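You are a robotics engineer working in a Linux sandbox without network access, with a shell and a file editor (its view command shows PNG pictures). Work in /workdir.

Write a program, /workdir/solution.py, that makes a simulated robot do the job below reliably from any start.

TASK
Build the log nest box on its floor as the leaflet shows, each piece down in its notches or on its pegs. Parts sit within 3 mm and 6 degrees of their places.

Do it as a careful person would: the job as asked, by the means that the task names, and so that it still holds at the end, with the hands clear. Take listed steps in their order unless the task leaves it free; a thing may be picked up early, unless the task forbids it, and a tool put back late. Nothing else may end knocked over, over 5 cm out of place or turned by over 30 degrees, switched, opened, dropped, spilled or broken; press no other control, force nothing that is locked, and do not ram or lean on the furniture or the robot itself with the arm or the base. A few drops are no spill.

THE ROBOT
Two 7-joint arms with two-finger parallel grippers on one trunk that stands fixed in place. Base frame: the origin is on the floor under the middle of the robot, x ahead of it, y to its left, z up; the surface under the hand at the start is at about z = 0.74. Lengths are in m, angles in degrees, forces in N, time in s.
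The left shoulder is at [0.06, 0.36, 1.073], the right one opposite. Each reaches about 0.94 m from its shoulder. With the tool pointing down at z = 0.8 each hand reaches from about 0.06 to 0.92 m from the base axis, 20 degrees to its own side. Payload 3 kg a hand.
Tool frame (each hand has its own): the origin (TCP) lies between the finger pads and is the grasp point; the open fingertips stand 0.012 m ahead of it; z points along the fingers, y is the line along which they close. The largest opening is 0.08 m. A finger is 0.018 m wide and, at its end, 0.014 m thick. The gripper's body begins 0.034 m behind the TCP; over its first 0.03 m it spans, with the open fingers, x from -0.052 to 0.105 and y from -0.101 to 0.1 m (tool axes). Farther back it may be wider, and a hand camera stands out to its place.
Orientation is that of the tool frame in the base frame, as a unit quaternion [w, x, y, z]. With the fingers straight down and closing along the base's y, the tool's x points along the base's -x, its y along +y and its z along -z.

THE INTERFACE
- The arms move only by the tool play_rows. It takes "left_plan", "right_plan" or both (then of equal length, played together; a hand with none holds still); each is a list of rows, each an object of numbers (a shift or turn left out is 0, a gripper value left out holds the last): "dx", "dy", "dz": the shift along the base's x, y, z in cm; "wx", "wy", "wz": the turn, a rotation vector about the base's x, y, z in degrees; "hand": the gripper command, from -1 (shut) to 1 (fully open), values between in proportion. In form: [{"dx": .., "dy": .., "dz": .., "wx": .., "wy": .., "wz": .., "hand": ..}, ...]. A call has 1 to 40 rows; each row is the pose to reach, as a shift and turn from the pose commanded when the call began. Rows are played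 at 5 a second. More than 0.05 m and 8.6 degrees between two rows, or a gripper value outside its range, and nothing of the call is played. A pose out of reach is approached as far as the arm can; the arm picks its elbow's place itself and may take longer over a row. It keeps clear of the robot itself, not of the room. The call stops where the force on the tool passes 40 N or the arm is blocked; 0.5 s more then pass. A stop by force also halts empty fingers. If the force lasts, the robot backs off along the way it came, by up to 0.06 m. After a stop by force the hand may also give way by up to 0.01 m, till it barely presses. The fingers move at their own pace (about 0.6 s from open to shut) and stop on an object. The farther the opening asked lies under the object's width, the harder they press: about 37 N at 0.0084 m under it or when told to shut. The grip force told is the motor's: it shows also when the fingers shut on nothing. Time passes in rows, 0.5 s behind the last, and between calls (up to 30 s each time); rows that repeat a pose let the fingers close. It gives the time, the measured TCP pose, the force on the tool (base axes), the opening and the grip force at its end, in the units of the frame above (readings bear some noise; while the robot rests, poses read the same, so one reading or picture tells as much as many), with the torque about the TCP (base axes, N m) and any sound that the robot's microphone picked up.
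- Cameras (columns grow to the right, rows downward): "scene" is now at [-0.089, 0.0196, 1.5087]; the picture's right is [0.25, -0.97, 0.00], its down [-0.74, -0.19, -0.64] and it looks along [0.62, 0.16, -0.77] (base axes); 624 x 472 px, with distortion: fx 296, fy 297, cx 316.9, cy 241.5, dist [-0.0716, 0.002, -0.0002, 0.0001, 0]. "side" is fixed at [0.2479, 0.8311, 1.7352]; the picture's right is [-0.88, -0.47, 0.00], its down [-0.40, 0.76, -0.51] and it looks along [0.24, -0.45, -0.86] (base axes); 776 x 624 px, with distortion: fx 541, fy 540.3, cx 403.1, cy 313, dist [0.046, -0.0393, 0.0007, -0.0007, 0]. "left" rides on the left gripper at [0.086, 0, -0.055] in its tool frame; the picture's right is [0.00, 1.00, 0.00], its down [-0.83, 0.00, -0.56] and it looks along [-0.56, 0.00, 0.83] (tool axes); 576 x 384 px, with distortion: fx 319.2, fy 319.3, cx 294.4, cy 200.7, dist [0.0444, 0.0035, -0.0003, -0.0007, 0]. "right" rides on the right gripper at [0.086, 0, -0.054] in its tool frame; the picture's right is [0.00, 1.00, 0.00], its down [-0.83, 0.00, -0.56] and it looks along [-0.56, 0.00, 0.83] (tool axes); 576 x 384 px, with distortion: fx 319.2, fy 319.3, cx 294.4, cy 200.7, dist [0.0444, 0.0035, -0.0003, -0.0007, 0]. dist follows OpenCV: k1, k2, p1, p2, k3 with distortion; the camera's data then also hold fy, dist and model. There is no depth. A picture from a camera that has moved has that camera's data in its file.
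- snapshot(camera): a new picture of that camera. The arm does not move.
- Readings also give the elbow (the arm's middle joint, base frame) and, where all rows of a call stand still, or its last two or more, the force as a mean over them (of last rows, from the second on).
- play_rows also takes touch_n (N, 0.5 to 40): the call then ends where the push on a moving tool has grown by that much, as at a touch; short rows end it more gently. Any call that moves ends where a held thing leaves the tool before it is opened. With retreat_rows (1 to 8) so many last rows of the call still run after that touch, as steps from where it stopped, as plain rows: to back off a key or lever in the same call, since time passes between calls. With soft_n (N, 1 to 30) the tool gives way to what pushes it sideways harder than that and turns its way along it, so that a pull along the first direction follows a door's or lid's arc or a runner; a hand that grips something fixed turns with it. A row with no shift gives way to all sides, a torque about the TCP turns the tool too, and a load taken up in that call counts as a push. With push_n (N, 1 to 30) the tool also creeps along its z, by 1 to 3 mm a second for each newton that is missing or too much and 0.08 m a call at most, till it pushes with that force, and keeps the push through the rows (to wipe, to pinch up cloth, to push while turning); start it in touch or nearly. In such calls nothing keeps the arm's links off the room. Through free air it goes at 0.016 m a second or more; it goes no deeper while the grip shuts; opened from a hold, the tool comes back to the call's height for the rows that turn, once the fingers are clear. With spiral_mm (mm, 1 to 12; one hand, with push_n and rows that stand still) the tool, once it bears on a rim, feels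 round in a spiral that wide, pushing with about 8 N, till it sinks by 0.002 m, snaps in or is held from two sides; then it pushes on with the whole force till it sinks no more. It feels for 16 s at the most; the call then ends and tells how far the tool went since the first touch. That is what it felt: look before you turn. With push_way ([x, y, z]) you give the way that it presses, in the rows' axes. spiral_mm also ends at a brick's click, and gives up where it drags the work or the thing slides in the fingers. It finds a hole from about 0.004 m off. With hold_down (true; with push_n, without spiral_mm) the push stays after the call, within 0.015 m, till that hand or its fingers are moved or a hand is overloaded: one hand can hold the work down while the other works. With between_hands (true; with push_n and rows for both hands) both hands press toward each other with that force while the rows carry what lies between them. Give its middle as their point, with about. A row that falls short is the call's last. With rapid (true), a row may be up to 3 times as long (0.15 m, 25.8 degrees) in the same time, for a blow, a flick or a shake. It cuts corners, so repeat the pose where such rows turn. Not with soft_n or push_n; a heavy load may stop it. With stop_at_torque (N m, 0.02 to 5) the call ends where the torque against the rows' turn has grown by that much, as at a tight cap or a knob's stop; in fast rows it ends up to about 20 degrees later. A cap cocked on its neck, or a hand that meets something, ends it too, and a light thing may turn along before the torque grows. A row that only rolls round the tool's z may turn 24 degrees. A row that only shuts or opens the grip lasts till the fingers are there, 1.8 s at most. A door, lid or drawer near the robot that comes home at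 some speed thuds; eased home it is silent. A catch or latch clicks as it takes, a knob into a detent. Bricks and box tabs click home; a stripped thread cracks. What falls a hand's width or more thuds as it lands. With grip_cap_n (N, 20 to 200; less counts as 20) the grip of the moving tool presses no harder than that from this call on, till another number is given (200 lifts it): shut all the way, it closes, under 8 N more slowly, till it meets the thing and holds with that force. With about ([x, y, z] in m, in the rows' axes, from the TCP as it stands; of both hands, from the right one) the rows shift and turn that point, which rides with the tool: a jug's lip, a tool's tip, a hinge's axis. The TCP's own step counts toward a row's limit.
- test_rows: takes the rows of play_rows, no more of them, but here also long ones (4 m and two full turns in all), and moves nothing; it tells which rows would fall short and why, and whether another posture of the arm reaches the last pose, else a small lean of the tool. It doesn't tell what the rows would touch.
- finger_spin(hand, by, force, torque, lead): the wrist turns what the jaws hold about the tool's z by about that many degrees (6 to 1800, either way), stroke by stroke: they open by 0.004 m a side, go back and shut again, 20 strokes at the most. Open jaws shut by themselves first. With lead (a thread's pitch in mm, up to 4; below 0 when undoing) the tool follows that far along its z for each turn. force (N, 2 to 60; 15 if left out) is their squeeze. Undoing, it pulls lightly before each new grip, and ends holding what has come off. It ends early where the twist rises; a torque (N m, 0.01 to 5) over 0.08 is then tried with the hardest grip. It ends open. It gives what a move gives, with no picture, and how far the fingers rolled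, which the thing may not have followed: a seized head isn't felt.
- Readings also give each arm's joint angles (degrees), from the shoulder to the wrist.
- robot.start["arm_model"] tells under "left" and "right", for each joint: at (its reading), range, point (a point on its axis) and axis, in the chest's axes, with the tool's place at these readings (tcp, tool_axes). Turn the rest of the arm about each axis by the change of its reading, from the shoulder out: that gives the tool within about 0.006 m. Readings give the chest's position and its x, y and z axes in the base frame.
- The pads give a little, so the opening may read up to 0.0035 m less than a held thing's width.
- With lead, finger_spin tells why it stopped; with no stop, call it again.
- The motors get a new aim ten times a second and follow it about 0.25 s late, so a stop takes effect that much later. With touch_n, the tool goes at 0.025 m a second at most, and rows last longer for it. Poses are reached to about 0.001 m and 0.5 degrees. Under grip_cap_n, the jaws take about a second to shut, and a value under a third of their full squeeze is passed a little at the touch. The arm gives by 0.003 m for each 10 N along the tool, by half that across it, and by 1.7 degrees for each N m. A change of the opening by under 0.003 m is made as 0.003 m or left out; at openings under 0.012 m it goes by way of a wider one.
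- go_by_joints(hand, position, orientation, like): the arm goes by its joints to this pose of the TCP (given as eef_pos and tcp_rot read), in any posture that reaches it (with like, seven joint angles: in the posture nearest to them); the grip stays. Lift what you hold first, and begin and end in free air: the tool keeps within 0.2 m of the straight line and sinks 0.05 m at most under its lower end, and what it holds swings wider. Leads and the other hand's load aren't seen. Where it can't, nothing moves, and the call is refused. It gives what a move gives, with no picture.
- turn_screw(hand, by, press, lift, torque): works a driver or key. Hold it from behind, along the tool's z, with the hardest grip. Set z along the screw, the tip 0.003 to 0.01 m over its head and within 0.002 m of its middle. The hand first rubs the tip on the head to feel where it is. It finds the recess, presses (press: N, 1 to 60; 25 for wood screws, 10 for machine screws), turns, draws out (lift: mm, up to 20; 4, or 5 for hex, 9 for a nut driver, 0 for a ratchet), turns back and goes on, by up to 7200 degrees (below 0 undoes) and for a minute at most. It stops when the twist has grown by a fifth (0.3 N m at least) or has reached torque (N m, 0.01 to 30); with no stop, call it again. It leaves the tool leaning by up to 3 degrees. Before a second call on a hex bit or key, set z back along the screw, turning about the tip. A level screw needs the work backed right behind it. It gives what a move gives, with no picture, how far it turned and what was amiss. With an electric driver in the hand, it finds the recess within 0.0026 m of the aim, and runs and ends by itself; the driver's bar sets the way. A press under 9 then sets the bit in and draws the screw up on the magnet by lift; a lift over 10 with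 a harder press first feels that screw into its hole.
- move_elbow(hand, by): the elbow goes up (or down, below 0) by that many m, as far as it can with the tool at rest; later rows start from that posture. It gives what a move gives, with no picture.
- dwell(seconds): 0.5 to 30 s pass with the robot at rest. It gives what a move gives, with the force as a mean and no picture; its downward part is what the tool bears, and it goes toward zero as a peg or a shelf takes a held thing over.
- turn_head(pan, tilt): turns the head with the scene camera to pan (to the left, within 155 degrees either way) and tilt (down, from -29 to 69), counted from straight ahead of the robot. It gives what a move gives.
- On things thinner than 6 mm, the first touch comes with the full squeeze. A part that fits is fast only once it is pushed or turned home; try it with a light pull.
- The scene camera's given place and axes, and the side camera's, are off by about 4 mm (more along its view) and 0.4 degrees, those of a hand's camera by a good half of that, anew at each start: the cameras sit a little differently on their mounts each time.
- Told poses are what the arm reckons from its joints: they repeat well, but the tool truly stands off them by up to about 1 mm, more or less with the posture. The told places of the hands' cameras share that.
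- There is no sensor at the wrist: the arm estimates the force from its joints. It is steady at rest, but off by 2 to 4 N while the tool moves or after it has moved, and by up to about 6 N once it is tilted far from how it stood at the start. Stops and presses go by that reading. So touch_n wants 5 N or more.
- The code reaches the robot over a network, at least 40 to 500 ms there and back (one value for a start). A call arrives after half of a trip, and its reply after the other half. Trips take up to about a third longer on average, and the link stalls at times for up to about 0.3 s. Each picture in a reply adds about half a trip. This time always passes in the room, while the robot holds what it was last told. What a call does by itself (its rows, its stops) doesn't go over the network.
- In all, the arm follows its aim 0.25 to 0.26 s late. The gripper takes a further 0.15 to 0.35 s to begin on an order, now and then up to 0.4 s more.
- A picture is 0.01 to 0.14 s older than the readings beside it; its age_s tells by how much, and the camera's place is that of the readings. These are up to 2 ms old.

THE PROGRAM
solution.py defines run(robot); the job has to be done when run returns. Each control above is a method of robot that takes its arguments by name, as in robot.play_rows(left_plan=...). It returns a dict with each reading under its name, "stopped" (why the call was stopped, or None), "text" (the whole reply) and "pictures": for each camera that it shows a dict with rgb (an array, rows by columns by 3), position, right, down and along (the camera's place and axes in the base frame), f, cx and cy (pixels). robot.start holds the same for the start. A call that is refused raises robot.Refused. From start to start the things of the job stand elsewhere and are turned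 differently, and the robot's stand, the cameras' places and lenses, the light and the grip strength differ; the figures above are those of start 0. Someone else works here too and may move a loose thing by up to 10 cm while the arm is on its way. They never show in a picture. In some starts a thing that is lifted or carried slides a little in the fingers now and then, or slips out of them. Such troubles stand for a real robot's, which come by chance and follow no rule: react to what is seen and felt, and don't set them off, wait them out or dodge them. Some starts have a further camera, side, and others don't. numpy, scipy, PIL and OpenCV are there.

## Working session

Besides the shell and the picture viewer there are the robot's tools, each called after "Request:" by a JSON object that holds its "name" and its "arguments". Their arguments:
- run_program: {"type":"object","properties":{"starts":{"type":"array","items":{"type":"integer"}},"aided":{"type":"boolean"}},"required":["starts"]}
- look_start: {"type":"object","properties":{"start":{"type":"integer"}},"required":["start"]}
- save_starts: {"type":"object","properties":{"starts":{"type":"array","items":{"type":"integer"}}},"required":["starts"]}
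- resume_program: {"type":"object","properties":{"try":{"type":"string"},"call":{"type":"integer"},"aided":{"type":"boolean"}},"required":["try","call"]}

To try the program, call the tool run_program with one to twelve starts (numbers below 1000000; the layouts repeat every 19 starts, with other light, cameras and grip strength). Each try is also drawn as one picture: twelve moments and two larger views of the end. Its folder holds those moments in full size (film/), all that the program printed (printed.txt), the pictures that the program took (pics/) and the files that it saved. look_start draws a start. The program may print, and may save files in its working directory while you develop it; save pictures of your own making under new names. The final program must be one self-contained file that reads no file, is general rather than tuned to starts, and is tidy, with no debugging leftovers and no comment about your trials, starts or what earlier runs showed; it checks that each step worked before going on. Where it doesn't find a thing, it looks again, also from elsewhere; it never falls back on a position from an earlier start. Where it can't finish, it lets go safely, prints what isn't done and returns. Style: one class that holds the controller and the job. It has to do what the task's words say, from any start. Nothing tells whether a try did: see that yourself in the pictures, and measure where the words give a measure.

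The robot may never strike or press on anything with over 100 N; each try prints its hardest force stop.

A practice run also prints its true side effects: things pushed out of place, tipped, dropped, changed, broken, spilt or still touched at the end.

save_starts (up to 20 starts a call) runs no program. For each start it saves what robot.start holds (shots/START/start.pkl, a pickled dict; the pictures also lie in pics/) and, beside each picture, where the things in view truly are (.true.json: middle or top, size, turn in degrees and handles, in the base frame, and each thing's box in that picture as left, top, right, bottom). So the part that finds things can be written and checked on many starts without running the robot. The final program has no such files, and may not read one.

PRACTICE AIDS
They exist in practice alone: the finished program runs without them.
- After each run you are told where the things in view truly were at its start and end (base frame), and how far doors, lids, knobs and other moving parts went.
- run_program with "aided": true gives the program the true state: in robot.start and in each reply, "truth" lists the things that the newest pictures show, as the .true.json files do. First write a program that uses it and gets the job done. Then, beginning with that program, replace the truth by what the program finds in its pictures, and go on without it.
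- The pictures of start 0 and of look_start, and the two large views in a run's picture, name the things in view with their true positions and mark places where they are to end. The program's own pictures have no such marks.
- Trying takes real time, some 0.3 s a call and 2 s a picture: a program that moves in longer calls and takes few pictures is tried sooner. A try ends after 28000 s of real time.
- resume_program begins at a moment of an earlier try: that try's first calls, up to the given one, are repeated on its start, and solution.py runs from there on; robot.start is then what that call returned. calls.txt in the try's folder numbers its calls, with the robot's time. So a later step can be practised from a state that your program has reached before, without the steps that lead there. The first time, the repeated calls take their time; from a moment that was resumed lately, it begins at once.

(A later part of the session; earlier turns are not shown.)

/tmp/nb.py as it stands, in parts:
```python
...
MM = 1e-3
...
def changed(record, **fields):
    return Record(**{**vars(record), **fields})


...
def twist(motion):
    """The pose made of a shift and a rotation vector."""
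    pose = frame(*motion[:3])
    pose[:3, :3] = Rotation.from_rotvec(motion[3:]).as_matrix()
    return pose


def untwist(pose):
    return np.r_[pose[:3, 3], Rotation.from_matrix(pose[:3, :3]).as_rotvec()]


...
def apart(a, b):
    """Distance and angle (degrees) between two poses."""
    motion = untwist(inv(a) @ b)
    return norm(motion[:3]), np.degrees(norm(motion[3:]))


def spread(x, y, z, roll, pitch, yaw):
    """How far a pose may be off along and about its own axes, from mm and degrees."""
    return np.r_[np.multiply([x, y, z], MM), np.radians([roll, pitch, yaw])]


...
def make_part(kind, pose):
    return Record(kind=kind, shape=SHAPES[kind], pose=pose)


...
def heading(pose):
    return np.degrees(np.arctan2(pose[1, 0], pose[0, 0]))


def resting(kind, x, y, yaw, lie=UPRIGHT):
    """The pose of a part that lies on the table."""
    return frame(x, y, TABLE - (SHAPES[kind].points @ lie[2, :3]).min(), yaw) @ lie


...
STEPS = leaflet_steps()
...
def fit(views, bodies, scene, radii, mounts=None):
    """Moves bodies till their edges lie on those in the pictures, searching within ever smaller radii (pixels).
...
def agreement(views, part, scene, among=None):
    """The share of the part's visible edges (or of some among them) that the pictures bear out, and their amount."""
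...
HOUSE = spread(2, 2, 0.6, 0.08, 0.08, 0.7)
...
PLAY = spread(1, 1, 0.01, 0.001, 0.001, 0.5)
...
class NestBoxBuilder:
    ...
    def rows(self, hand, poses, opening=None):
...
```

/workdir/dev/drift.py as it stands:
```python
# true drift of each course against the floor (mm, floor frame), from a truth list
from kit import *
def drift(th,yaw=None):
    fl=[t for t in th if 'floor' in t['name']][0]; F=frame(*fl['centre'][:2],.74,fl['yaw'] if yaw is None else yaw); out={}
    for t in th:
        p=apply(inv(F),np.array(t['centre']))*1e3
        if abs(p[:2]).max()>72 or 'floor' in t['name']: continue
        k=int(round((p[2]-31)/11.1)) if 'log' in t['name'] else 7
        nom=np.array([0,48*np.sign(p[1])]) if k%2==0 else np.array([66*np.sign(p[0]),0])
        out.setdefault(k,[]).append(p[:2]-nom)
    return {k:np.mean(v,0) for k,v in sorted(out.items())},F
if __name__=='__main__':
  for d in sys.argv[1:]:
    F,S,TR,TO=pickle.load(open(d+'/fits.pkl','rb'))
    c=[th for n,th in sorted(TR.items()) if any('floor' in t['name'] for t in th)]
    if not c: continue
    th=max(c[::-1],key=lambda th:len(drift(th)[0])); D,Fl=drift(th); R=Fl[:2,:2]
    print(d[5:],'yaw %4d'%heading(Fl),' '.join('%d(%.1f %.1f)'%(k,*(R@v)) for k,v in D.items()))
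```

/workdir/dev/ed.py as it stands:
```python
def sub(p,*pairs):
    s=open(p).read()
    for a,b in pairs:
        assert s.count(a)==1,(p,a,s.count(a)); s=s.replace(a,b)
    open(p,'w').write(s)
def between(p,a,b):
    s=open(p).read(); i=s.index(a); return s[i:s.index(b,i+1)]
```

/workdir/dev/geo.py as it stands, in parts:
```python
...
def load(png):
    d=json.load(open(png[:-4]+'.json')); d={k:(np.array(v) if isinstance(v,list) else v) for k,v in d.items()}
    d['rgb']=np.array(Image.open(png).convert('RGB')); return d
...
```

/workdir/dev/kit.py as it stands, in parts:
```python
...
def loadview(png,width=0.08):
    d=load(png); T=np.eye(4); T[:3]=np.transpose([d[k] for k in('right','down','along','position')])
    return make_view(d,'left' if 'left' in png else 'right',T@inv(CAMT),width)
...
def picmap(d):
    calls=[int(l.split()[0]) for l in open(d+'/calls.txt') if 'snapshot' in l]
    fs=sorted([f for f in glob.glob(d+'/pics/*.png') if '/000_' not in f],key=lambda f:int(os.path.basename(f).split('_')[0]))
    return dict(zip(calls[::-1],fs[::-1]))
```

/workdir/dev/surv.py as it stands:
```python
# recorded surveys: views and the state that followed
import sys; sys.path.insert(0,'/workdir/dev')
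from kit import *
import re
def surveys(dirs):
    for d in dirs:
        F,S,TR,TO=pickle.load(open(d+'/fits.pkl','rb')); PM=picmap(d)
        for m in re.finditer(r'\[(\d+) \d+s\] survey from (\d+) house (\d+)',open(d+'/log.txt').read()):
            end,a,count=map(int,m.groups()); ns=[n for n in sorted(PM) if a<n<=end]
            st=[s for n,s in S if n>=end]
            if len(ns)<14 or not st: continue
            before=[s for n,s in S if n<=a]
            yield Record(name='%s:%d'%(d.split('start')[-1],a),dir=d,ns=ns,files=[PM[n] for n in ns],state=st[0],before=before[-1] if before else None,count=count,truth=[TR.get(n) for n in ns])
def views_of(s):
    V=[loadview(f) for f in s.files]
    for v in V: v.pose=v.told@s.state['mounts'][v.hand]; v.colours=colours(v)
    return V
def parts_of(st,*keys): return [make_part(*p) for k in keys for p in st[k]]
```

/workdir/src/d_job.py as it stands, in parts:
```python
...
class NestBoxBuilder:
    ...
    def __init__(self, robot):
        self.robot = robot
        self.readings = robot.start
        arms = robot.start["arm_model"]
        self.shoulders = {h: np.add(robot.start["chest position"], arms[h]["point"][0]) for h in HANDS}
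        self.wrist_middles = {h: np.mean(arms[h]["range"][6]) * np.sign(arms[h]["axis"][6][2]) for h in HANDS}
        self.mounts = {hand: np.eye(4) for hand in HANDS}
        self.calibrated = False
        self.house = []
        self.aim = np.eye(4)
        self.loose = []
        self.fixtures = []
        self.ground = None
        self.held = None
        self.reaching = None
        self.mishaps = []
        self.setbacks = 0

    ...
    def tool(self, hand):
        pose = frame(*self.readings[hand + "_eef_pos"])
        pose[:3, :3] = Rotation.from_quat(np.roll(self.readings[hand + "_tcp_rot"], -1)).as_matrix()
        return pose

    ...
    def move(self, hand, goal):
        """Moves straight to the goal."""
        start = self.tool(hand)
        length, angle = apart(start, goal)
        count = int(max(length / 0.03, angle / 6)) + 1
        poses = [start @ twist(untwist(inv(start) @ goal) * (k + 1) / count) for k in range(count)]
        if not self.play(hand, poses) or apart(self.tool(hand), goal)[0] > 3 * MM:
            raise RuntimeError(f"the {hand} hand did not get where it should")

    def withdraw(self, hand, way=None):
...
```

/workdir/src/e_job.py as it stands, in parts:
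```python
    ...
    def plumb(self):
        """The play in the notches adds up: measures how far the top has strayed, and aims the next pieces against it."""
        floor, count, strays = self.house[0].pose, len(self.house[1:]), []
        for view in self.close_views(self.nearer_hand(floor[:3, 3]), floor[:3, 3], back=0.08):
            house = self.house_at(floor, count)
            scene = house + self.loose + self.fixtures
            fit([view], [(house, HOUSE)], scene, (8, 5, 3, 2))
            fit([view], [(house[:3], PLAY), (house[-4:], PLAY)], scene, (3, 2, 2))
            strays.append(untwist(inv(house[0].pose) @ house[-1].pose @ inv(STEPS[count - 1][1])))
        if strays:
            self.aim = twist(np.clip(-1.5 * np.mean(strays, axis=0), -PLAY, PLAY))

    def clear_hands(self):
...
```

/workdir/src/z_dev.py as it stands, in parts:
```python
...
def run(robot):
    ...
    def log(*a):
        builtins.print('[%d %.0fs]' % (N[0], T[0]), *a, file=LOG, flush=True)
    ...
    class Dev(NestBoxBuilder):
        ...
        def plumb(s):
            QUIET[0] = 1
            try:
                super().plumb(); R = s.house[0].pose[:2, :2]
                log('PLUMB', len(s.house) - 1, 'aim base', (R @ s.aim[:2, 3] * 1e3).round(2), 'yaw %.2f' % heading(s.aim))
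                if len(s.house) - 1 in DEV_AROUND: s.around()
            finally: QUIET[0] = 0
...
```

```bash
cd /workdir && cat dev/t19.py; echo; cat dev/t20.py; echo; cat dev/t23.py; python dev/t19.py runs/020_* runs/021_* | tail -40; python dev/t20.py runs/021_* | tail -40
```

```text
# placement errors in the base frame
from kit import *
import re
from collections import defaultdict
R=defaultdict(list)
for d in sys.argv[1:]:
    F,S,TR,TO=pickle.load(open(d+'/fits.pkl','rb')); L=open(d+'/log.txt').read().split('\n'); step=None
    for l in L:
        m=re.match(r'\[(\d+) \d+s\] == step (\d+) (\w+) (\w+)',l)
        if m: step=(int(m[2]),m[3],m[4]); continue
        m=re.match(r'\[(\d+) \d+s\]    lower short (\S+) dF \[(.*?)\] w \S+ err \[(.*?)\]',l)
        if m and step[1]=='build_in' and float(m[2])<3:
            n=int(m[1]); f=[f for f in F if f[0]==n-1]
            if not f: continue
            floor=f[-1][4][0][1]; kind,place=STEPS[step[0]-1]; G=floor@place
            e=np.array(m[4].split(),float); h,pos,q,w,force,j=TO[n]; T=np.eye(4); T[:3,:3]=Rotation.from_quat(np.roll(q,-1)).as_matrix()
            # the goal may be turned by 180 about its upright: take the side from the held part's fit
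            P=[p for k,p in f[-1][4] if k==kind][-1]
            if P[:3,0]@G[:3,0]<0: G2=G@frame(yaw=180)
            else: G2=G
            eb=G2[:3,:3]@e[:3]; cam=T[:3,0]; 
            R[kind,h].append(np.r_[eb,e[5],np.array(m[3].split(),float),eb@T[:3,0],eb@T[:3,1],cam[0]])
for k,v in sorted(R.items()):
    v=np.array(v); print(k,len(v),'err base',v[:,:3].mean(0).round(2),'sd',v[:,:3].std(0).round(2),'yaw %.2f sd %.2f'%(v[:,3].mean(),v[:,3].std()),'dF',v[:,4:7].mean(0).round(1),'tool xy',v[:,7:9].mean(0).round(2),'cam x %.2f'%v[:,9].mean())

# vision bias at the last sighting before lowering, against the truth (tool-level frame: x towards the camera)
from kit import *
import re
from collections import defaultdict
R=defaultdict(list); NAME={'long log':'long notched log','short log':'short notched log','gable':'holed gable'}
def samples(dirs):
  for d in dirs:
    F,S,TR,TO=pickle.load(open(d+'/fits.pkl','rb')); L=open(d+'/log.txt').read().split('\n'); step=None
    for l in L:
        m=re.match(r'\[(\d+) \d+s\] == step (\d+) (\w+) (\w+)',l)
        if m: step=(int(m[2]),m[3],m[4]); continue
        m=re.match(r'\[(\d+) \d+s\]    lower short (\S+) dF',l)
        if m and step[1]=='build_in':
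            n=int(m[1]); f=[f for f in F if f[0]==n-1]; kind,place=STEPS[step[0]-1]
            if not f or n-1 not in TR or kind not in NAME: continue
            floor=f[-1][4][0][1]; P=[p for k,p in f[-1][4] if k==kind][-1]; c=apply(P,np.array([0,0,.0308 if kind=='gable' else 0]))
            th=TR[n-1]; t=[t for t in th if t['name']==NAME[kind] and norm(np.array(t['centre'])-c)<.008]; fl=[t for t in th if 'floor' in t['name']]
            if not t or not fl: continue
            h,pos,q,w,force,j=TO[n-2]; T=frame(*pos); T[:3,:3]=Rotation.from_quat(np.roll(q,-1)).as_matrix()
            yield Record(d=d,n=n-1,step=step[0],kind=kind,hand=h,T=T,width=w,floor=floor,P=P,c=c,true=np.array(t[0]['centre']),tfloor=np.array(fl[0]['centre'][:2]+[.74]),short=float(m[2]),f=f[-1],before=f[0][5][0],truth=th)
if __name__=='__main__':
  for s in samples(sys.argv[1:]):
    A=frame(yaw=heading(s.T))[:3,:3]; ep=(s.c-s.true)*1e3; ef=(s.floor[:3,3]-s.tfloor)*1e3
    dev=(s.P-s.before)[:3,3]*1e3
    R[s.kind].append(np.r_[ep@A,ef@A,(ep-ef)@A,(ep-ef)[:2],dev@A,s.short,s.step])
  np.set_printoptions(precision=2,suppress=True,linewidth=200)
  for k,v in sorted(R.items()):
    v=np.array(v)
    for name,w in (('early',v[v[:,-1]<=6]),('late',v[v[:,-1]>6])):
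        if len(w): print(k,name,len(w),'part',w[:,:3].mean(0),w[:,:3].std(0),'floor',w[:,3:6].mean(0),w[:,3:6].std(0),'\n      rel',w[:,6:9].mean(0),w[:,6:9].std(0),'base',w[:,9:11].mean(0),'dev',np.median(w[:,11:14],0),'short %.2f'%np.median(w[:,14]))

# lean of the house from the surveys' views, against the truth
from surv import *
from drift import drift
from t21 import house_at,FLAT
np.set_printoptions(precision=1,suppress=True,linewidth=200)
for s in surveys(sys.argv[1:]):
    if s.count<10: continue
    T={}
    for th in s.truth:
        if th and any('floor' in t['name'] for t in th) and len(drift(th)[0])>=len(T): T,Fl=drift(th)
    if not T: continue
    V=views_of(s)[:14]; H=house_at(s.state['house'][0][1],min(s.count,17)); sc=H+parts_of(s.state,'loose','fixtures'); V=best_views(V,H[0],6)
    mounts=dict(s.state['mounts']); fit(V,[(H,HOUSE)]+[([p],leeway(p)) for p in sc[len(H):-1]],sc,(3,2,2),mounts); P0=[p.pose.copy() for p in H]
    groups=[H[:1]]+[H[i:i+2] for i in range(1,len(H),2)]
    fit(V,[(g,FLAT) for g in groups],sc,(3,2,2,2))
    e=[np.mean([(p.pose-P0[[id(q) for q in H].index(id(p))])[:2,3] for p in g],0)*1e3 for g in groups]
    print(s.name,s.count); print('   est ',*[v-e[0] for v in e[1:]]); print('   true',*[Fl[:2,:2]@v for v in T.values()],flush=True)
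('chimney', 'left') 6 err base [ 0.12  0.22 -0.45] sd [0.51 0.25 0.21] yaw 0.02 sd 0.23 dF [-1.2 -0.8  0.5] tool xy [-0.11  0.21] cam x -0.92
('chimney', 'right') 6 err base [-0.09 -0.05 -0.25] sd [0.34 0.21 0.33] yaw 0.03 sd 0.21 dF [0.2 0.5 1.5] tool xy [0.11 0.02] cam x -0.84
('gable', 'left') 10 err base [0.29 0.11 0.32] sd [0.31 0.41 0.38] yaw 0.15 sd 0.19 dF [-0.6  0.   1.4] tool xy [0.05 0.3 ] cam x -0.11
('gable', 'right') 14 err base [0.16 0.29 0.11] sd [0.5  0.3  0.26] yaw -0.01 sd 0.20 dF [-0.   0.   1.3] tool xy [-0.28 -0.12] cam x -0.11
('long log', 'left') 95 err base [ 0.23 -0.13  0.85] sd [0.36 0.45 0.55] yaw -0.03 sd 0.16 dF [-0.5  0.3  2.6] tool xy [-0.24 -0.1 ] cam x -0.92
('long log', 'right') 1 err base [ 0.  -0.  -0.1] sd [0. 0. 0.] yaw -0.10 sd 0.00 dF [-0.1  0.7  4.3] tool xy [ 0. -0.] cam x 0.02
('ridge', 'left') 5 err base [ 0.32 -0.38  1.  ] sd [0.31 0.28 0.24] yaw 0.06 sd 0.16 dF [-0.8  0.6  3.6] tool xy [-0.37 -0.38] cam x -0.99
('ridge', 'right') 7 err base [0.01 0.09 1.4 ] sd [0.32 0.18 0.33] yaw -0.09 sd 0.17 dF [-0.7 -0.5  3.4] tool xy [0.01 0.06] cam x -0.85
('roof', 'left') 24 err base [ 0.31 -0.14  0.97] sd [0.35 0.92 0.54] yaw -0.00 sd 0.19 dF [ 0.2 -0.3  3.3] tool xy [-0.32  0.01] cam x -0.92
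('short log', 'left') 44 err base [ 0.3  -0.01  0.85] sd [0.38 0.34 0.38] yaw -0.03 sd 0.19 dF [-0.4 -0.   2.2] tool xy [-0.06  0.29] cam x -0.07
('short log', 'right') 28 err base [0.15 0.21 0.68] sd [0.37 0.37 0.51] yaw 0.02 sd 0.19 dF [-0.3 -0.2  2.4] tool xy [-0.23 -0.09] cam x -0.15
gable late 4 part [ 0.2  -0.91 -0.75] [0.63 0.91 0.58] floor [ 0.17 -1.71  0.56] [0.7  1.58 0.11] 
      rel [ 0.04  0.8  -1.31] [0.26 1.03 0.65] base [-1.08  0.18] dev [ 0.98 -0.54 -0.7 ] short 0.11
long log early 17 part [-1.09 -0.34  0.56] [0.37 0.45 0.47] floor [-1.5  -0.39  0.11] [0.31 0.63 0.3 ] 
      rel [0.41 0.05 0.45] [0.33 0.8  0.54] base [-0.55  0.34] dev [-1.04 -0.07  0.64] short 0.98
long log late 16 part [-0.86 -0.26  0.84] [0.6  0.58 0.6 ] floor [-1.62 -0.41  0.4 ] [0.83 0.65 0.2 ] 
      rel [0.75 0.14 0.44] [0.52 0.59 0.53] base [-0.85  0.22] dev [-0.79  0.1   0.22] short 0.89
short log early 10 part [ 0.2  -0.37  0.35] [0.64 0.82 0.56] floor [-0.18 -0.55  0.19] [0.4  1.66 0.24] 
      rel [0.39 0.18 0.16] [0.4  0.91 0.54] base [-0.76  0.37] dev [ 0.45 -0.5   0.35] short 1.10
short log late 17 part [-0.08 -0.02  0.53] [0.84 0.69 0.46] floor [-0.74  0.49  0.51] [0.8  1.87 0.36] 
      rel [ 0.66 -0.5   0.02] [0.28 1.33 0.51] base [-1.27  0.22] dev [-0.43  0.03  0.46] short 0.67
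```

```bash
cd /workdir && cat > dev/t26.py <<'E'
# camera pose error against the truth: per picture, from loose logs + floor at their true places
from kit import *
np.set_printoptions(precision=2,suppress=True,linewidth=200)
NAME={'long log':'long notched log','short log':'short notched log'}
for d in sys.argv[1:]:
    F,S,TR,TO=pickle.load(open(d+'/fits.pkl','rb')); PM=picmap(d); print(d)
    if d==sys.argv[1]: print(TR[sorted(TR)[20]][:2])
    for n,h,pose,w,scene,tag in F:
        if not isinstance(tag,str): continue
        v=loadview(PM[n],w*1e-3); v.pose=pose; sc=[make_part(*p) for p in scene]
        cnt=sum(apart(p.pose,sc[0].pose@pl)[0]<1e-4 for p,(k,pl) in zip(sc[1:],STEPS))
        if cnt>12: continue
        H=sc[:cnt+1]; fit([v],[(H,HOUSE)],sc,(5,3,2)); F0=H[0].pose.copy()
        flat=[H[0]]
        # whole house, free tilt; then floor alone
        P0=[p.pose.copy() for p in H]
        out=[]
        for body in (H,H[:3]):
            for p,q in zip(H,P0): p.pose=q.copy()
            fit([v],[(body,spread(3,3,3,1,1,1))],sc,(3,2,2,2))
            out.append(np.degrees(untwist(H[0].pose@inv(F0))[3:5]))
        print('  ',n,h[0],cnt,'cam',v.pose[:2,2].round(1),'tilt house',out[0],'floor',out[1],'amt %d'%agreement([v],H[0],sc)[1])
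E
python dev/t26.py runs/021_*
```

```text
runs/021_start30
[{'name': 'nest box floor', 'centre': [0.423, 0.147, 0.755], 'size': [0.21, 0.17, 0.031], 'yaw': 92.0, 'tilt': 0, 'foot_top_z': [0.74, 0.771]}, {'name': 'long notched log', 'centre': [0.321, 0.393, 0.751], 'size': [0.188, 0.022, 0.022], 'yaw': -92.0, 'tilt': 0, 'foot_top_z': [0.74, 0.762]}]
   131 l 6 cam [-0.1 -0.4] tilt house [ 0.14 -0.16] floor [0.01 0.27] amt 261
   133 l 6 cam [0.3 0.3] tilt house [0.02 0.77] floor [ 0.03 -0.16] amt 310
   166 l 8 cam [-0.1 -0.4] tilt house [ 0.01 -0.35] floor [-0.33  0.42] amt 236
   168 l 8 cam [0.3 0.3] tilt house [-0.09  0.23] floor [ 0.37 -0.15] amt 282
   200 l 10 cam [-0.2 -0.4] tilt house [ 0.25 -0.12] floor [-0.36  0.35] amt 199
   202 l 10 cam [0.3 0.3] tilt house [0.34 0.59] floor [ 0.33 -0.53] amt 249
   204 l 10 cam [0.4 0.1] tilt house [-0.22  0.17] floor [-0.1  -0.73] amt 213
   206 l 10 cam [ 0.4 -0.2] tilt house [-0.36  0.23] floor [-0.37 -0.68] amt 224
   208 l 10 cam [ 0.2 -0.4] tilt house [0.15 0.44] floor [-0.16  0.48] amt 214
   210 l 10 cam [-0.4 -0.2] tilt house [0.51 0.28] floor [-0.14  0.92] amt 206
   242 l 12 cam [-0.2 -0.4] tilt house [-0.12 -0.19] floor [-0.35  0.42] amt 211
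   244 l 12 cam [0.3 0.3] tilt house [-0.29  0.2 ] floor [ 0.3  -0.59] amt 240
runs/021_start37
   142 l 6 cam [-0.1 -0.4] tilt house [-0.01 -0.38] floor [-0.62 -0.2 ] amt 229
   144 l 6 cam [0.2 0.4] tilt house [0.2  0.41] floor [ 1.32 -0.28] amt 237
   176 l 8 cam [-0.1 -0.4] tilt house [-0.32  0.03] floor [-0.5  -0.05] amt 221
   178 l 8 cam [0.2 0.4] tilt house [0.05 0.31] floor [ 0.84 -0.2 ] amt 231
   208 l 10 cam [-0.1 -0.4] tilt house [-0.08 -0.11] floor [-0.6  -0.01] amt 208
   210 l 10 cam [0.2 0.4] tilt house [0.36 0.07] floor [ 0.8  -0.19] amt 215
   212 l 10 cam [0.4 0.2] tilt house [0.11 0.03] floor [ 0.07 -0.29] amt 244
   214 l 10 cam [ 0.4 -0.1] tilt house [0.2  0.02] floor [-0.31 -0.19] amt 213
   216 l 10 cam [ 0.2 -0.4] tilt house [0.11 0.11] floor [-0.67 -0.22] amt 244
   218 l 10 cam [-0.4 -0.3] tilt house [0.23 0.13] floor [-0.3  0.2] amt 241
   286 l 12 cam [-0.1 -0.4] tilt house [-0.21  0.2 ] floor [-0.58 -0.06] amt 202
   288 l 12 cam [0.2 0.4] tilt house [-0.16  0.3 ] floor [ 1.09 -0.63] amt 198
runs/021_start38
   140 l 6 cam [-0.  -0.4] tilt house [0.32 0.16] floor [-0.46 -0.08] amt 233
   142 l 6 cam [0.2 0.4] tilt house [0.18 0.17] floor [0.71 0.54] amt 237
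   172 l 8 cam [-0.  -0.4] tilt house [-0.04  0.19] floor [-0.43 -0.04] amt 225
   174 l 8 cam [0.2 0.4] tilt house [-0.06  0.23] floor [0.63 0.39] amt 223
   204 l 10 cam [-0.  -0.4] tilt house [ 0.34 -0.26] floor [-0.46  0.05] amt 214
   206 l 10 cam [0.2 0.4] tilt house [0.27 0.29] floor [0.63 0.28] amt 208
   208 l 10 cam [0.4 0.2] tilt house [0.11 0.03] floor [ 0.2  -0.15] amt 192
   210 l 10 cam [ 0.4 -0.1] tilt house [ 0.28 -0.1 ] floor [ 0.7 -0.1] amt 214
   212 l 10 cam [ 0.2 -0.4] tilt house [ 0.25 -0.56] floor [-0.39 -0.11] amt 208
   214 l 10 cam [-0.3 -0.3] tilt house [ 0.89 -0.24] floor [-0.02  0.31] amt 248
   246 l 12 cam [-0.  -0.4] tilt house [-0.29  0.63] floor [-0.37  0.01] amt 203
   248 l 12 cam [0.2 0.4] tilt house [-0.13  0.21] floor [ 1.02 -0.07] amt 191
runs/021_start44
   180 l 6 cam [-0.1 -0.4] tilt house [0.04 0.32] floor [-0.28  0.01] amt 239
   182 l 6 cam [0.2 0.4] tilt house [ 0.26 -0.07] floor [0.22 0.19] amt 269
   212 l 8 cam [-0.1 -0.4] tilt house [-0.03 -0.09] floor [-0.22 -0.15] amt 231
   214 l 8 cam [0.2 0.4] tilt house [-0.39  0.42] floor [-0.4 -0.3] amt 243
   246 l 10 cam [-0.1 -0.4] tilt house [-0.46  0.17] floor [-0.13 -0.07] amt 211
   248 l 10 cam [0.2 0.4] tilt house [-0.27  0.15] floor [0.7  0.38] amt 205
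   250 l 10 cam [0.4 0.2] tilt house [-0.   0.1] floor [ 0.01 -0.49] amt 214
   252 l 10 cam [ 0.4 -0.2] tilt house [-0.43  0.08] floor [ 0.49 -0.44] amt 188
   254 l 10 cam [ 0.2 -0.4] tilt house [-0.51  0.25] floor [-0.33  0.17] amt 207
   256 l 10 cam [-0.4 -0.2] tilt house [-0.41  0.25] floor [0.16 0.21] amt 189
   288 l 12 cam [-0.1 -0.4] tilt house [ 0.07 -0.15] floor [-0.41  0.15] amt 191
   290 l 12 cam [0.2 0.4] tilt house [-0.01  0.29] floor [0.65 0.32] amt 202
```

```bash
cd /workdir && cat > dev/t27.py <<'E'
# estimators of the top's stray at the plumb views, against the truth at that moment
from kit import *
from drift import drift
import re
np.set_printoptions(precision=2,suppress=True,linewidth=220,sign=' ',floatmode='fixed')
def house_at(pose,n): f=resting('floor',*pose[:2,3],heading(pose)); return [make_part('floor',f)]+[make_part(k,f@p) for k,p in STEPS[:n]]
def stray(H,i,count): return (H[i].pose@inv(STEPS[i-1][1])-H[0].pose)[:2,3]*1e3
def now(V,floor,count,rest):
    out=[]
    for v in V:
        H=house_at(floor,count); sc=H+rest
        fit([v],[(H,HOUSE)],sc,(8,5,3,2)); fit([v],[(H[:3],PLAY),(H[-4:],PLAY)],sc,(3,2,2)); out.append(stray(H,count,count))
    return np.mean(out,0)
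def alone(V,floor,count,rest,top=4,base=1):
    out=[]
    for v in V:
        H=house_at(floor,count); sc=H+rest
        fit([v],[(H,HOUSE)],sc,(8,5,3,2)); fit([v],[(H[:base],PLAY*2),(H[-top:],PLAY*2)],sc,(3,3,2,2)); out.append(stray(H,count,count))
    return np.mean(out,0)
def joint(V,floor,count,rest,top=4,base=1):
    H=house_at(floor,count); sc=H+rest; V=[changed(v) for v in V]
    for v in V:
        H=house_at(floor,count); F0=H[0].pose.copy(); fit([v],[(H,HOUSE)],H+rest,(8,5,3,2)); v.pose=F0@inv(H[0].pose)@v.pose
    H=house_at(floor,count); sc=H+rest; Z=spread(2,2,1,.001,.001,.5)
    fit(V,[(H[:base],Z),(H[-top:],Z)],sc,(3,3,2,2)); return stray(H,count,count)
E=dict(now=now,alone=alone,alone2=lambda *a:alone(*a,top=2),joint=joint,joint2=lambda *a:joint(*a,top=2))
if __name__=='__main__':
  ALL=[]
  for d in sys.argv[1:]:
    F,S,TR,TO=pickle.load(open(d+'/fits.pkl','rb')); PM=picmap(d); print(d,list(E)); rows=[]
    views={f[0]:f for f in F if isinstance(f[5],str)}
    for m in re.finditer(r'\[(\d+) \d+s\] PLUMB (\d+)',open(d+'/log.txt').read()):
        n,count=int(m[1]),int(m[2]); fs=[views[k] for k in (n-2,n) if k in views]; V=[]
        for k,h,pose,w,scene,_ in fs: v=loadview(PM[k],w*1e-3); v.pose=pose; V.append(v)
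        sc=[make_part(*p) for p in fs[0][4]]; T={}
        for k in (n-2,n):
            if any('floor' in t['name'] for t in TR[k]): D,Fl=drift(TR[k]); T.update({c:Fl[:2,:2]@v for c,v in D.items()})
        c=count//2-1; t=np.mean([T[q] for q in (c,c-1) if q in T and q<7],0)
        rows.append([t]+[f(V,sc[0].pose,count,sc[count+1:]) for f in E.values()])
        print('  ',count,'c0',T.get(0),'true',*rows[-1],flush=True)
    ALL.append(np.array(rows)); print('   mean err',*(ALL[-1][:,1:]-ALL[-1][:,:1]).mean(0))
  print('bias',*np.mean([(A[:,1:]-A[:,:1]).mean(0) for A in ALL],0)); print('sd',*np.mean([(A[:,1:]-A[:,:1]).std(0) for A in ALL],0))
E
python dev/t27.py runs/021_*
```

```text
runs/021_start30 ['now', 'alone', 'alone2', 'joint', 'joint2']
   6 c0 [ 0.00 -0.50] true [ 0.75 -1.25] [ 0.66 -0.42] [ 1.26 -0.37] [ 1.32 -0.59] [ 0.84 -0.27] [ 0.92 -0.50]
   8 c0 [ 0.00 -0.50] true [ 0.00 -0.75] [ 0.21 -0.19] [ 0.46 -0.20] [ 0.25 -0.18] [ 0.31 -0.09] [ 0.18 -0.08]
   10 c0 [ 0.00 -0.50] true [ 0.75 -1.00] [ 0.60 -0.56] [ 0.96 -0.56] [ 1.01 -0.68] [ 0.83 -0.52] [ 0.88 -0.65]
   12 c0 [ 0.00 -0.50] true [ 0.25 -0.25] [ 0.28  0.09] [ 0.50  0.06] [ 0.30  0.08] [ 0.39  0.14] [ 0.22  0.15]
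   14 c0 [ 0.00 -0.50] true [ 1.00 -0.25] [ 0.36  0.15] [ 0.66  0.13] [ 0.65  0.19] [ 0.58  0.17] [ 0.59  0.19]
   16 c0 [ 0.00 -0.50] true [ 0.50 -1.00] [ 0.53 -0.40] [ 0.93 -0.43] [ 0.86 -0.45] [ 0.74 -0.41] [ 0.72 -0.42]
   mean err [-0.10  0.53] [ 0.25  0.52] [ 0.19  0.48] [ 0.07  0.59] [ 0.04  0.53]
runs/021_start37 ['now', 'alone', 'alone2', 'joint', 'joint2']
   6 c0 [ 0.50 -0.00] true [ 0.75 -0.00] [ 0.32 -0.31] [ 0.26 -0.30] [ 0.42 -0.34] [ 0.39 -0.22] [ 0.55 -0.27]
   8 c0 [ 0.50 -0.00] true [ 1.25  0.25] [ 0.35  0.16] [ 0.33  0.22] [ 0.37  0.33] [ 0.38  0.24] [ 0.42  0.38]
   10 c0 [ 0.50 -0.00] true [ 0.75 -0.25] [ 0.22 -0.42] [ 0.22 -0.34] [ 0.22 -0.34] [ 0.32 -0.45] [ 0.32 -0.45]
   12 c0 [ 0.50 -0.00] true [ 1.25  0.75] [ 0.62  0.28] [ 0.67  0.35] [ 0.73  0.41] [ 0.49  0.39] [ 0.53  0.46]
   14 c0 [ 0.50 -0.00] true [ 1.50 -0.00] [ 0.49 -0.27] [ 0.73 -0.21] [ 0.71 -0.22] [ 0.47 -0.18] [ 0.48 -0.19]
   16 c0 [ 0.50 -0.00] true [ 1.50 -0.00] [ 0.68 -0.17] [ 0.97 -0.14] [ 0.95 -0.25] [ 0.67 -0.06] [ 0.65 -0.16]
   mean err [-0.72 -0.24] [-0.64 -0.20] [-0.60 -0.19] [-0.71 -0.17] [-0.68 -0.16]
runs/021_start38 ['now', 'alone', 'alone2', 'joint', 'joint2']
   6 c0 [ 0.50  0.00] true [ 1.00 -0.75] [ 0.54 -0.45] [ 0.66 -0.42] [ 0.65 -0.44] [ 0.66 -0.35] [ 0.67 -0.38]
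   8 c0 [ 0.50  0.00] true [ 0.75 -0.00] [ 0.42 -0.03] [ 0.44 -0.00] [ 0.38  0.08] [ 0.35  0.04] [ 0.30  0.16]
   10 c0 [ 0.50  0.00] true [ 0.75 -0.75] [ 0.37 -0.56] [ 0.52 -0.51] [ 0.45 -0.52] [ 0.47 -0.46] [ 0.37 -0.48]
   12 c0 [ 0.50  0.00] true [ 1.00  1.00] [ 0.78  0.40] [ 0.84  0.47] [ 0.83  0.60] [ 0.68  0.50] [ 0.69  0.64]
   14 c0 [ 0.50  0.00] true [ 1.00  0.00] [ 0.65  0.08] [ 0.73  0.15] [ 0.62  0.15] [ 0.69  0.18] [ 0.57  0.18]
   16 c0 [ 0.50  0.00] true [ 1.50 -0.00] [ 0.78 -0.04] [ 1.02 -0.00] [ 1.03  0.01] [ 0.79  0.08] [ 0.82  0.09]
   mean err [-0.41 -0.01] [-0.30  0.03] [-0.34  0.06] [-0.39  0.08] [-0.43  0.12]
runs/021_start44 ['now', 'alone', 'alone2', 'joint', 'joint2']
   6 c0 [ 0.50 -0.50] true [ 0.25 -0.75] [ 0.19 -0.35] [ 0.25 -0.31] [ 0.22 -0.34] [ 0.21 -0.23] [ 0.19 -0.25]
   8 c0 [ 0.50 -0.50] true [ 0.50 -0.50] [ 0.50 -0.06] [ 0.54 -0.05] [ 0.51  0.05] [ 0.48  0.14] [ 0.46  0.24]
   10 c0 [ 0.50 -0.50] true [ 0.75  0.75] [ 0.25  0.57] [ 0.26  0.62] [ 0.20  0.64] [ 0.25  0.67] [ 0.19  0.68]
   12 c0 [ 0.50 -0.50] true [ 0.75 -0.25] [ 0.20  0.06] [ 0.23  0.09] [ 0.20 -0.05] [ 0.19  0.13] [ 0.15 -0.01]
   14 c0 [ 0.50 -0.50] true [ 1.00  0.00] [ 0.58  0.08] [ 0.63  0.10] [ 0.70  0.07] [ 0.57  0.15] [ 0.65  0.10]
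   16 c0 [ 0.50 -0.50] true [ 1.00  0.00] [ 0.04  0.20] [ 0.16 -0.66] [ 0.11 -0.70] [ 0.02  0.23] [-0.03  0.18]
   mean err [-0.42  0.21] [-0.36  0.09] [-0.38  0.07] [-0.42  0.31] [-0.44  0.28]
bias [-0.41  0.12] [-0.26  0.11] [-0.28  0.11] [-0.36  0.20] [-0.38  0.19]
sd [ 0.24  0.20] [ 0.21  0.24] [ 0.22  0.23] [ 0.24  0.21] [ 0.24  0.19]
```

```bash
cd /workdir && cp -r src src_old3 && python - <<'E'
import sys; sys.path.insert(0,'dev')
from ed import sub
sub('src/d_job.py',
('''        self.aim = np.eye(4)
''','''        self.strays = []
        self.aim = np.eye(4)
'''),
('''        """Moves straight to the goal."""
        start = self.tool(hand)
        length, angle = apart(start, goal)
        count = int(max(length / 0.03, angle / 6)) + 1
        poses = [start @ twist(untwist(inv(start) @ goal) * (k + 1) / count) for k in range(count)]
        if not self.play(hand, poses) or apart(self.tool(hand), goal)[0] > 3 * MM:
            raise RuntimeError(f"the {hand} hand did not get where it should")
''','''        """Moves straight to the goal, and makes up once for what it falls short."""
        for _ in range(2):
            start = self.tool(hand)
            length, angle = apart(start, goal)
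            count = int(max(length / 0.03, angle / 6)) + 1
            way = untwist(inv(start) @ goal)
            if not self.play(hand, [start @ twist(way * (k + 1) / count) for k in range(count)]):
                break
            if apart(self.tool(hand), goal)[0] < 3 * MM:
                return
        raise RuntimeError(f"the {hand} hand did not get where it should")
'''))
sub('src/e_job.py',
('''            self.aim = twist(np.clip(-1.5 * np.mean(strays, axis=0), -PLAY, PLAY))
''','''            self.strays.append(np.mean(strays, axis=0))
            self.aim = twist(np.clip(-0.7 * self.strays[-1] - 0.45 * sum(self.strays), -1.2 * PLAY, 1.2 * PLAY))
'''))
sub('src/z_dev.py',("'yaw %.2f' % heading(s.aim))","'yaw %.2f' % heading(s.aim), 'stray', (R @ s.strays[-1][:2] * 1e3).round(2) if s.strays else None)"))
E
cat > solution.py <<'E'
import numpy as np
def run(robot):
    rng=np.random.default_rng(1); at=np.zeros(3)
    def play(rows,**k): return robot.play_rows(left_plan=rows,**k)
    for name in ('plain','two','cap','plain'):
        n=0; out=[]
        for i in range(30):
            to=np.r_[rng.uniform(-.15,.15),0,rng.uniform(-.05,.05)]; d=to-at; at=to
            play([dict(dx=d[0],dz=d[2],hand=-.05)]*2)
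            k={'grip_cap_n':150} if name=='cap' else {'grip_cap_n':200}
            if name=='two': play([dict(hand=24.5/40-1)]*2,**k)
            o=play([dict(hand=-1)]*3,**k)
            if o['stopped']: n+=1; out.append((i,o['stopped'][40:90],o['left_force']))
            w=o['left_width'],o['left_gripper_force']
            play([dict(hand=-.05)]*3)
        print(name,n,w,out)
E
```

```text
(no output)
```

Request:
{"name": "resume_program", "arguments": {"try": "021_start44", "call": 394}}

```text
start 44: the program ran to its end; ended at 1361 s after 390 calls; force stops 0; side effects: none; picture: runs/022_start44/film.png
truly, at the start (base frame, m): nest box floor middle [0.531, 0.176, 0.755], turned -175.0 degrees; long notched log middle [0.422, 0.382, 0.751], turned -83.0 degrees; long notched log middle [0.483, 0.389, 0.751], turned -85.0 degrees; short notched log middle [0.481, -0.032, 0.751], turned -82.0 degrees; short notched log middle [0.51, -0.327, 0.751], turned -21.0 degrees; long notched log middle [0.531, 0.4, 0.751], turned -90.0 degrees; long notched log middle [0.591, 0.395, 0.751], turned -91.0 degrees; short notched log middle [0.539, -0.042, 0.751], turned -94.0 degrees; short notched log middle [0.593, -0.055, 0.751], turned -93.0 degrees; long notched log middle [0.635, 0.385, 0.751], turned -90.0 degrees; long notched log middle [0.686, 0.364, 0.751], turned 95.0 degrees; short notched log middle [0.641, -0.026, 0.751], turned -88.0 degrees; short notched log middle [0.689, -0.063, 0.751], turned -93.0 degrees; long notched log middle [0.634, 0.536, 0.751], turned -179.0 degrees; long notched log middle [0.798, 0.391, 0.751], turned 58.0 degrees; holed gable middle [0.596, -0.171, 0.771], turned -89.0 degrees
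truly, at the end (base frame, m): nest box floor middle [0.531, 0.176, 0.755], turned -175.0 degrees; long notched log middle [0.536, 0.128, 0.771], turned 5.0 degrees; long notched log middle [0.527, 0.224, 0.793], turned 5.0 degrees; short notched log middle [0.466, 0.17, 0.782], turned -85.0 degrees; short notched log middle [0.597, 0.182, 0.827], turned -85.0 degrees; long notched log middle [0.536, 0.128, 0.815], turned -175.0 degrees; long notched log middle [0.528, 0.224, 0.838], turned 5.0 degrees; short notched log middle [0.597, 0.182, 0.782], turned -85.0 degrees; short notched log middle [0.466, 0.17, 0.804], turned -85.0 degrees; long notched log middle [0.536, 0.128, 0.838], turned -175.0 degrees; long notched log middle [0.527, 0.224, 0.815], turned 5.0 degrees; short notched log middle [0.597, 0.182, 0.804], turned -85.0 degrees; short notched log middle [0.466, 0.17, 0.827], turned -85.0 degrees; long notched log middle [0.527, 0.223, 0.771], turned -175.0 degrees; long notched log middle [0.536, 0.128, 0.793], turned 5.0 degrees; holed gable middle [0.596, -0.17, 0.771], turned -89.0 degrees
plain 0 (0.0221, 41.0) []
two 0 (0.0216, 40.6) []
cap 0 (0.0221, 41.1) []
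plain 0 (0.0221, 41.1) []
```

```bash
cd /workdir && cat > solution.py <<'E'
import numpy as np
def run(robot):
    def play(rows,**k): return robot.play_rows(left_plan=rows,**k)
    rng=np.random.default_rng(1)
    o=play([dict(hand=-1)]*3); print(o['stopped'],o['left_force'],o['left_width'])
    for name in ('plain','cap','two')*2:
        n=[]
        for i in range(16):
            # turn and shift the gable a little, let go, and come back to it
            a=rng.uniform(-1.5,1.5); d=rng.uniform(-.1,.1); r=rng.uniform(-1,1)
            play([dict(dz=.3),dict(dz=.3,wz=a,dx=d),dict(wz=a,dx=d),dict(wz=a,dx=d)])
            play([dict(hand=-.05)]*3); play([dict(wz=-a,dx=-d,wy=r)]*3)
            k={'grip_cap_n':150} if name=='cap' else {'grip_cap_n':200}
            if name=='two': play([dict(hand=24.5/40-1)]*2,**k)
            o=play([dict(hand=-1)]*3,**k)
            if o['stopped']: n.append((i,round(a,1),round(d,2),round(r,1))); play([dict(hand=-1)]*3)
            play([dict(dz=.3,wy=-r)]*2); play([dict(dz=-.3)]*2)
        print(name,n,o['left_eef_pos'],o['left_width'])
E
```

```text
(no output)
```

Request:
{"name": "resume_program", "arguments": {"try": "021_start44", "call": 394}}

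```text
start 44: the program ran to its end; ended at 1614 s after 609 calls; force stops 1, the hardest at 40 N; side effects: nest gable holed is still touched; picture: runs/023_start44/film.png
truly, at the start (base frame, m): nest box floor middle [0.531, 0.176, 0.755], turned -175.0 degrees; long notched log middle [0.422, 0.382, 0.751], turned -83.0 degrees; long notched log middle [0.483, 0.389, 0.751], turned -85.0 degrees; short notched log middle [0.481, -0.032, 0.751], turned -82.0 degrees; short notched log middle [0.51, -0.327, 0.751], turned -21.0 degrees; long notched log middle [0.531, 0.4, 0.751], turned -90.0 degrees; long notched log middle [0.591, 0.395, 0.751], turned -91.0 degrees; short notched log middle [0.539, -0.042, 0.751], turned -94.0 degrees; short notched log middle [0.593, -0.055, 0.751], turned -93.0 degrees; long notched log middle [0.635, 0.385, 0.751], turned -90.0 degrees; long notched log middle [0.686, 0.364, 0.751], turned 95.0 degrees; short notched log middle [0.641, -0.026, 0.751], turned -88.0 degrees; short notched log middle [0.689, -0.063, 0.751], turned -93.0 degrees; long notched log middle [0.634, 0.536, 0.751], turned -179.0 degrees; long notched log middle [0.798, 0.391, 0.751], turned 58.0 degrees; holed gable middle [0.596, -0.171, 0.771], turned -89.0 degrees
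truly, at the end (base frame, m): nest box floor middle [0.531, 0.176, 0.755], turned -175.0 degrees; long notched log middle [0.536, 0.128, 0.771], turned 5.0 degrees; long notched log middle [0.527, 0.224, 0.793], turned 5.0 degrees; short notched log middle [0.466, 0.17, 0.782], turned -85.0 degrees; short notched log middle [0.597, 0.182, 0.827], turned -85.0 degrees; long notched log middle [0.536, 0.128, 0.815], turned -175.0 degrees; long notched log middle [0.528, 0.224, 0.838], turned 5.0 degrees; short notched log middle [0.597, 0.182, 0.782], turned -85.0 degrees; short notched log middle [0.466, 0.17, 0.804], turned -85.0 degrees; long notched log middle [0.536, 0.128, 0.838], turned -175.0 degrees; long notched log middle [0.527, 0.224, 0.815], turned 5.0 degrees; short notched log middle [0.597, 0.182, 0.804], turned -85.0 degrees; short notched log middle [0.466, 0.17, 0.827], turned -85.0 degrees; long notched log middle [0.527, 0.223, 0.771], turned -175.0 degrees; long notched log middle [0.536, 0.128, 0.793], turned 5.0 degrees; holed gable middle [0.592, -0.17, 0.772], turned -88.0 degrees
stopped in row 2 (left hand): the force on the tool passed its limit at 40 N (the readings are from after the stop); the commanded pose is now the measured one [0.6, -0.1, -0.6] 0.0219
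plain [] [0.5974, -0.1701, 0.792] 0.0216
cap [] [0.597, -0.1697, 0.7917] 0.0219
two [] [0.5976, -0.1697, 0.7913] 0.0219
plain [] [0.5978, -0.1698, 0.7915] 0.0216
cap [] [0.5974, -0.1695, 0.7916] 0.0216
two [] [0.5978, -0.1699, 0.7913] 0.0219
```

```bash
cd /workdir && cat > solution.py <<'E'
def run(robot):
    h='left' if robot.start['left_eef_pos'][2]<0.85 else 'right'
    t=robot.start['time']
    o=robot.play_rows(**{h+'_plan':[dict(hand=-1)]*3},grip_cap_n=150); print(o['stopped'],o[h+'_force'],o[h+'_width'],o[h+'_gripper_force'],o['time']-t)
    robot.play_rows(**{h+'_plan':[dict(hand=0)]*3})
E
```

```text
(no output)
```

Request:
{"name": "resume_program", "arguments": {"try": "021_start44", "call": 394}}

```text
start 44: the program ran to its end; ended at 815 s after 2 calls; force stops 1, the hardest at 40 N; side effects: none; picture: runs/024_start44/film.png
truly, at the start (base frame, m): nest box floor middle [0.531, 0.176, 0.755], turned -175.0 degrees; long notched log middle [0.422, 0.382, 0.751], turned -83.0 degrees; long notched log middle [0.483, 0.389, 0.751], turned -85.0 degrees; short notched log middle [0.481, -0.032, 0.751], turned -82.0 degrees; short notched log middle [0.51, -0.327, 0.751], turned -21.0 degrees; long notched log middle [0.531, 0.4, 0.751], turned -90.0 degrees; long notched log middle [0.591, 0.395, 0.751], turned -91.0 degrees; short notched log middle [0.539, -0.042, 0.751], turned -94.0 degrees; short notched log middle [0.593, -0.055, 0.751], turned -93.0 degrees; long notched log middle [0.635, 0.385, 0.751], turned -90.0 degrees; long notched log middle [0.686, 0.364, 0.751], turned 95.0 degrees; short notched log middle [0.641, -0.026, 0.751], turned -88.0 degrees; short notched log middle [0.689, -0.063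, 0.751], turned -93.0 degrees; long notched log middle [0.634, 0.536, 0.751], turned -179.0 degrees; long notched log middle [0.798, 0.391, 0.751], turned 58.0 degrees; holed gable middle [0.596, -0.171, 0.771], turned -89.0 degrees
truly, at the end (base frame, m): nest box floor middle [0.531, 0.176, 0.755], turned -175.0 degrees; long notched log middle [0.536, 0.128, 0.771], turned 5.0 degrees; long notched log middle [0.527, 0.224, 0.793], turned 5.0 degrees; short notched log middle [0.466, 0.17, 0.782], turned -85.0 degrees; short notched log middle [0.597, 0.182, 0.827], turned -85.0 degrees; long notched log middle [0.536, 0.128, 0.815], turned -175.0 degrees; long notched log middle [0.528, 0.224, 0.838], turned 5.0 degrees; short notched log middle [0.597, 0.182, 0.782], turned -85.0 degrees; short notched log middle [0.466, 0.17, 0.804], turned -85.0 degrees; long notched log middle [0.536, 0.128, 0.838], turned -175.0 degrees; long notched log middle [0.527, 0.224, 0.815], turned 5.0 degrees; short notched log middle [0.597, 0.182, 0.804], turned -85.0 degrees; short notched log middle [0.466, 0.17, 0.827], turned -85.0 degrees; long notched log middle [0.527, 0.223, 0.771], turned -175.0 degrees; long notched log middle [0.536, 0.128, 0.793], turned 5.0 degrees; holed gable middle [0.596, -0.17, 0.771], turned -89.0 degrees
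stopped in row 1 (left hand): the force on the tool passed its limit at 40 N (the readings are from after the stop); the commanded pose is now the measured one [0.6, -0.1, -0.6] 0.0219 40.8 1.1999999999999318
```

Request:
{"name": "resume_program", "arguments": {"try": "021_start37", "call": 353}}

```text
start 37: the program ran to its end; ended at 777 s after 2 calls; force stops 1, the hardest at 40 N; side effects: none; picture: runs/025_start37/film.png
truly, at the start (base frame, m): nest box floor middle [0.568, 0.19, 0.755], turned 168.0 degrees; long notched log middle [0.435, 0.414, 0.751], turned -95.0 degrees; long notched log middle [0.494, 0.45, 0.751], turned -89.0 degrees; short notched log middle [0.438, -0.011, 0.751], turned -86.0 degrees; short notched log middle [0.512, -0.016, 0.751], turned -89.0 degrees; long notched log middle [0.543, 0.415, 0.751], turned -93.0 degrees; long notched log middle [0.593, 0.416, 0.751], turned -90.0 degrees; short notched log middle [0.589, -0.28, 0.751], turned 0.0 degrees; short notched log middle [0.809, -0.062, 0.751], turned -87.0 degrees; long notched log middle [0.64, 0.422, 0.751], turned -86.0 degrees; long notched log middle [0.69, 0.427, 0.751], turned -93.0 degrees; short notched log middle [0.629, -0.1, 0.751], turned 86.0 degrees; short notched log middle [0.702, -0.03, 0.751], turned -83.0 degrees; long notched log middle [0.74, 0.435, 0.751], turned -90.0 degrees; long notched log middle [0.871, 0.445, 0.751], turned 94.0 degrees; holed gable middle [0.523, -0.168, 0.771], turned 128.0 degrees
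truly, at the end (base frame, m): nest box floor middle [0.568, 0.19, 0.755], turned 168.0 degrees; long notched log middle [0.578, 0.237, 0.771], turned 168.0 degrees; long notched log middle [0.579, 0.237, 0.815], turned 168.0 degrees; short notched log middle [0.504, 0.204, 0.782], turned -102.0 degrees; short notched log middle [0.633, 0.176, 0.782], turned -102.0 degrees; long notched log middle [0.559, 0.143, 0.793], turned -12.0 degrees; long notched log middle [0.559, 0.143, 0.771], turned 168.0 degrees; short notched log middle [0.505, 0.204, 0.804], turned 78.0 degrees; short notched log middle [0.505, 0.204, 0.827], turned -102.0 degrees; long notched log middle [0.579, 0.237, 0.793], turned -12.0 degrees; long notched log middle [0.56, 0.143, 0.815], turned 168.0 degrees; short notched log middle [0.634, 0.176, 0.827], turned 78.0 degrees; short notched log middle [0.634, 0.176, 0.804], turned -102.0 degrees; long notched log middle [0.579, 0.237, 0.838], turned 168.0 degrees; long notched log middle [0.56, 0.143, 0.838], turned 168.0 degrees; holed gable middle [0.634, 0.177, 0.869], turned -11.0 degrees
stopped in row 1 (right hand): the force on the tool passed its limit at 40 N (the readings are from after the stop); the commanded pose is now the measured one [0.9, -1.7, 4.5] 0.0217 37.3 1.1000000000000227
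```

```bash
cd /workdir && cat > solution.py <<'E'
import numpy as np
def run(robot):
    def play(rows,**k): return robot.play_rows(left_plan=rows,**k)
    rng=np.random.default_rng(1)
    for name in ('two','cap','plain')*2:
        n=[]
        for i in range(20):
            k={'grip_cap_n':22} if name=='cap' else {'grip_cap_n':200}
            if name=='two': play([dict(hand=24.5/40-1)]*2,**k)
            o=play([dict(hand=-1)]*3,**k)
            if o['stopped']: n.append((i,round(d,2) if i else 0))
            if o['stopped'] or name=='cap': o=play([dict(hand=-1)]*3,grip_cap_n=200); n+=['second']*bool(o['stopped'])
            # shift the gable across, let go, and come back
            d=rng.uniform(-.2,.2)
            play([dict(dz=.3),dict(dz=.3,dy=d),dict(dy=d),dict(dy=d)])
            play([dict(hand=-.05)]*3); play([dict(dy=-d)]*3)
        print(name,n,o['left_eef_pos'],o['left_width'],o['left_gripper_force'])
E
```

```text
(no output)
```

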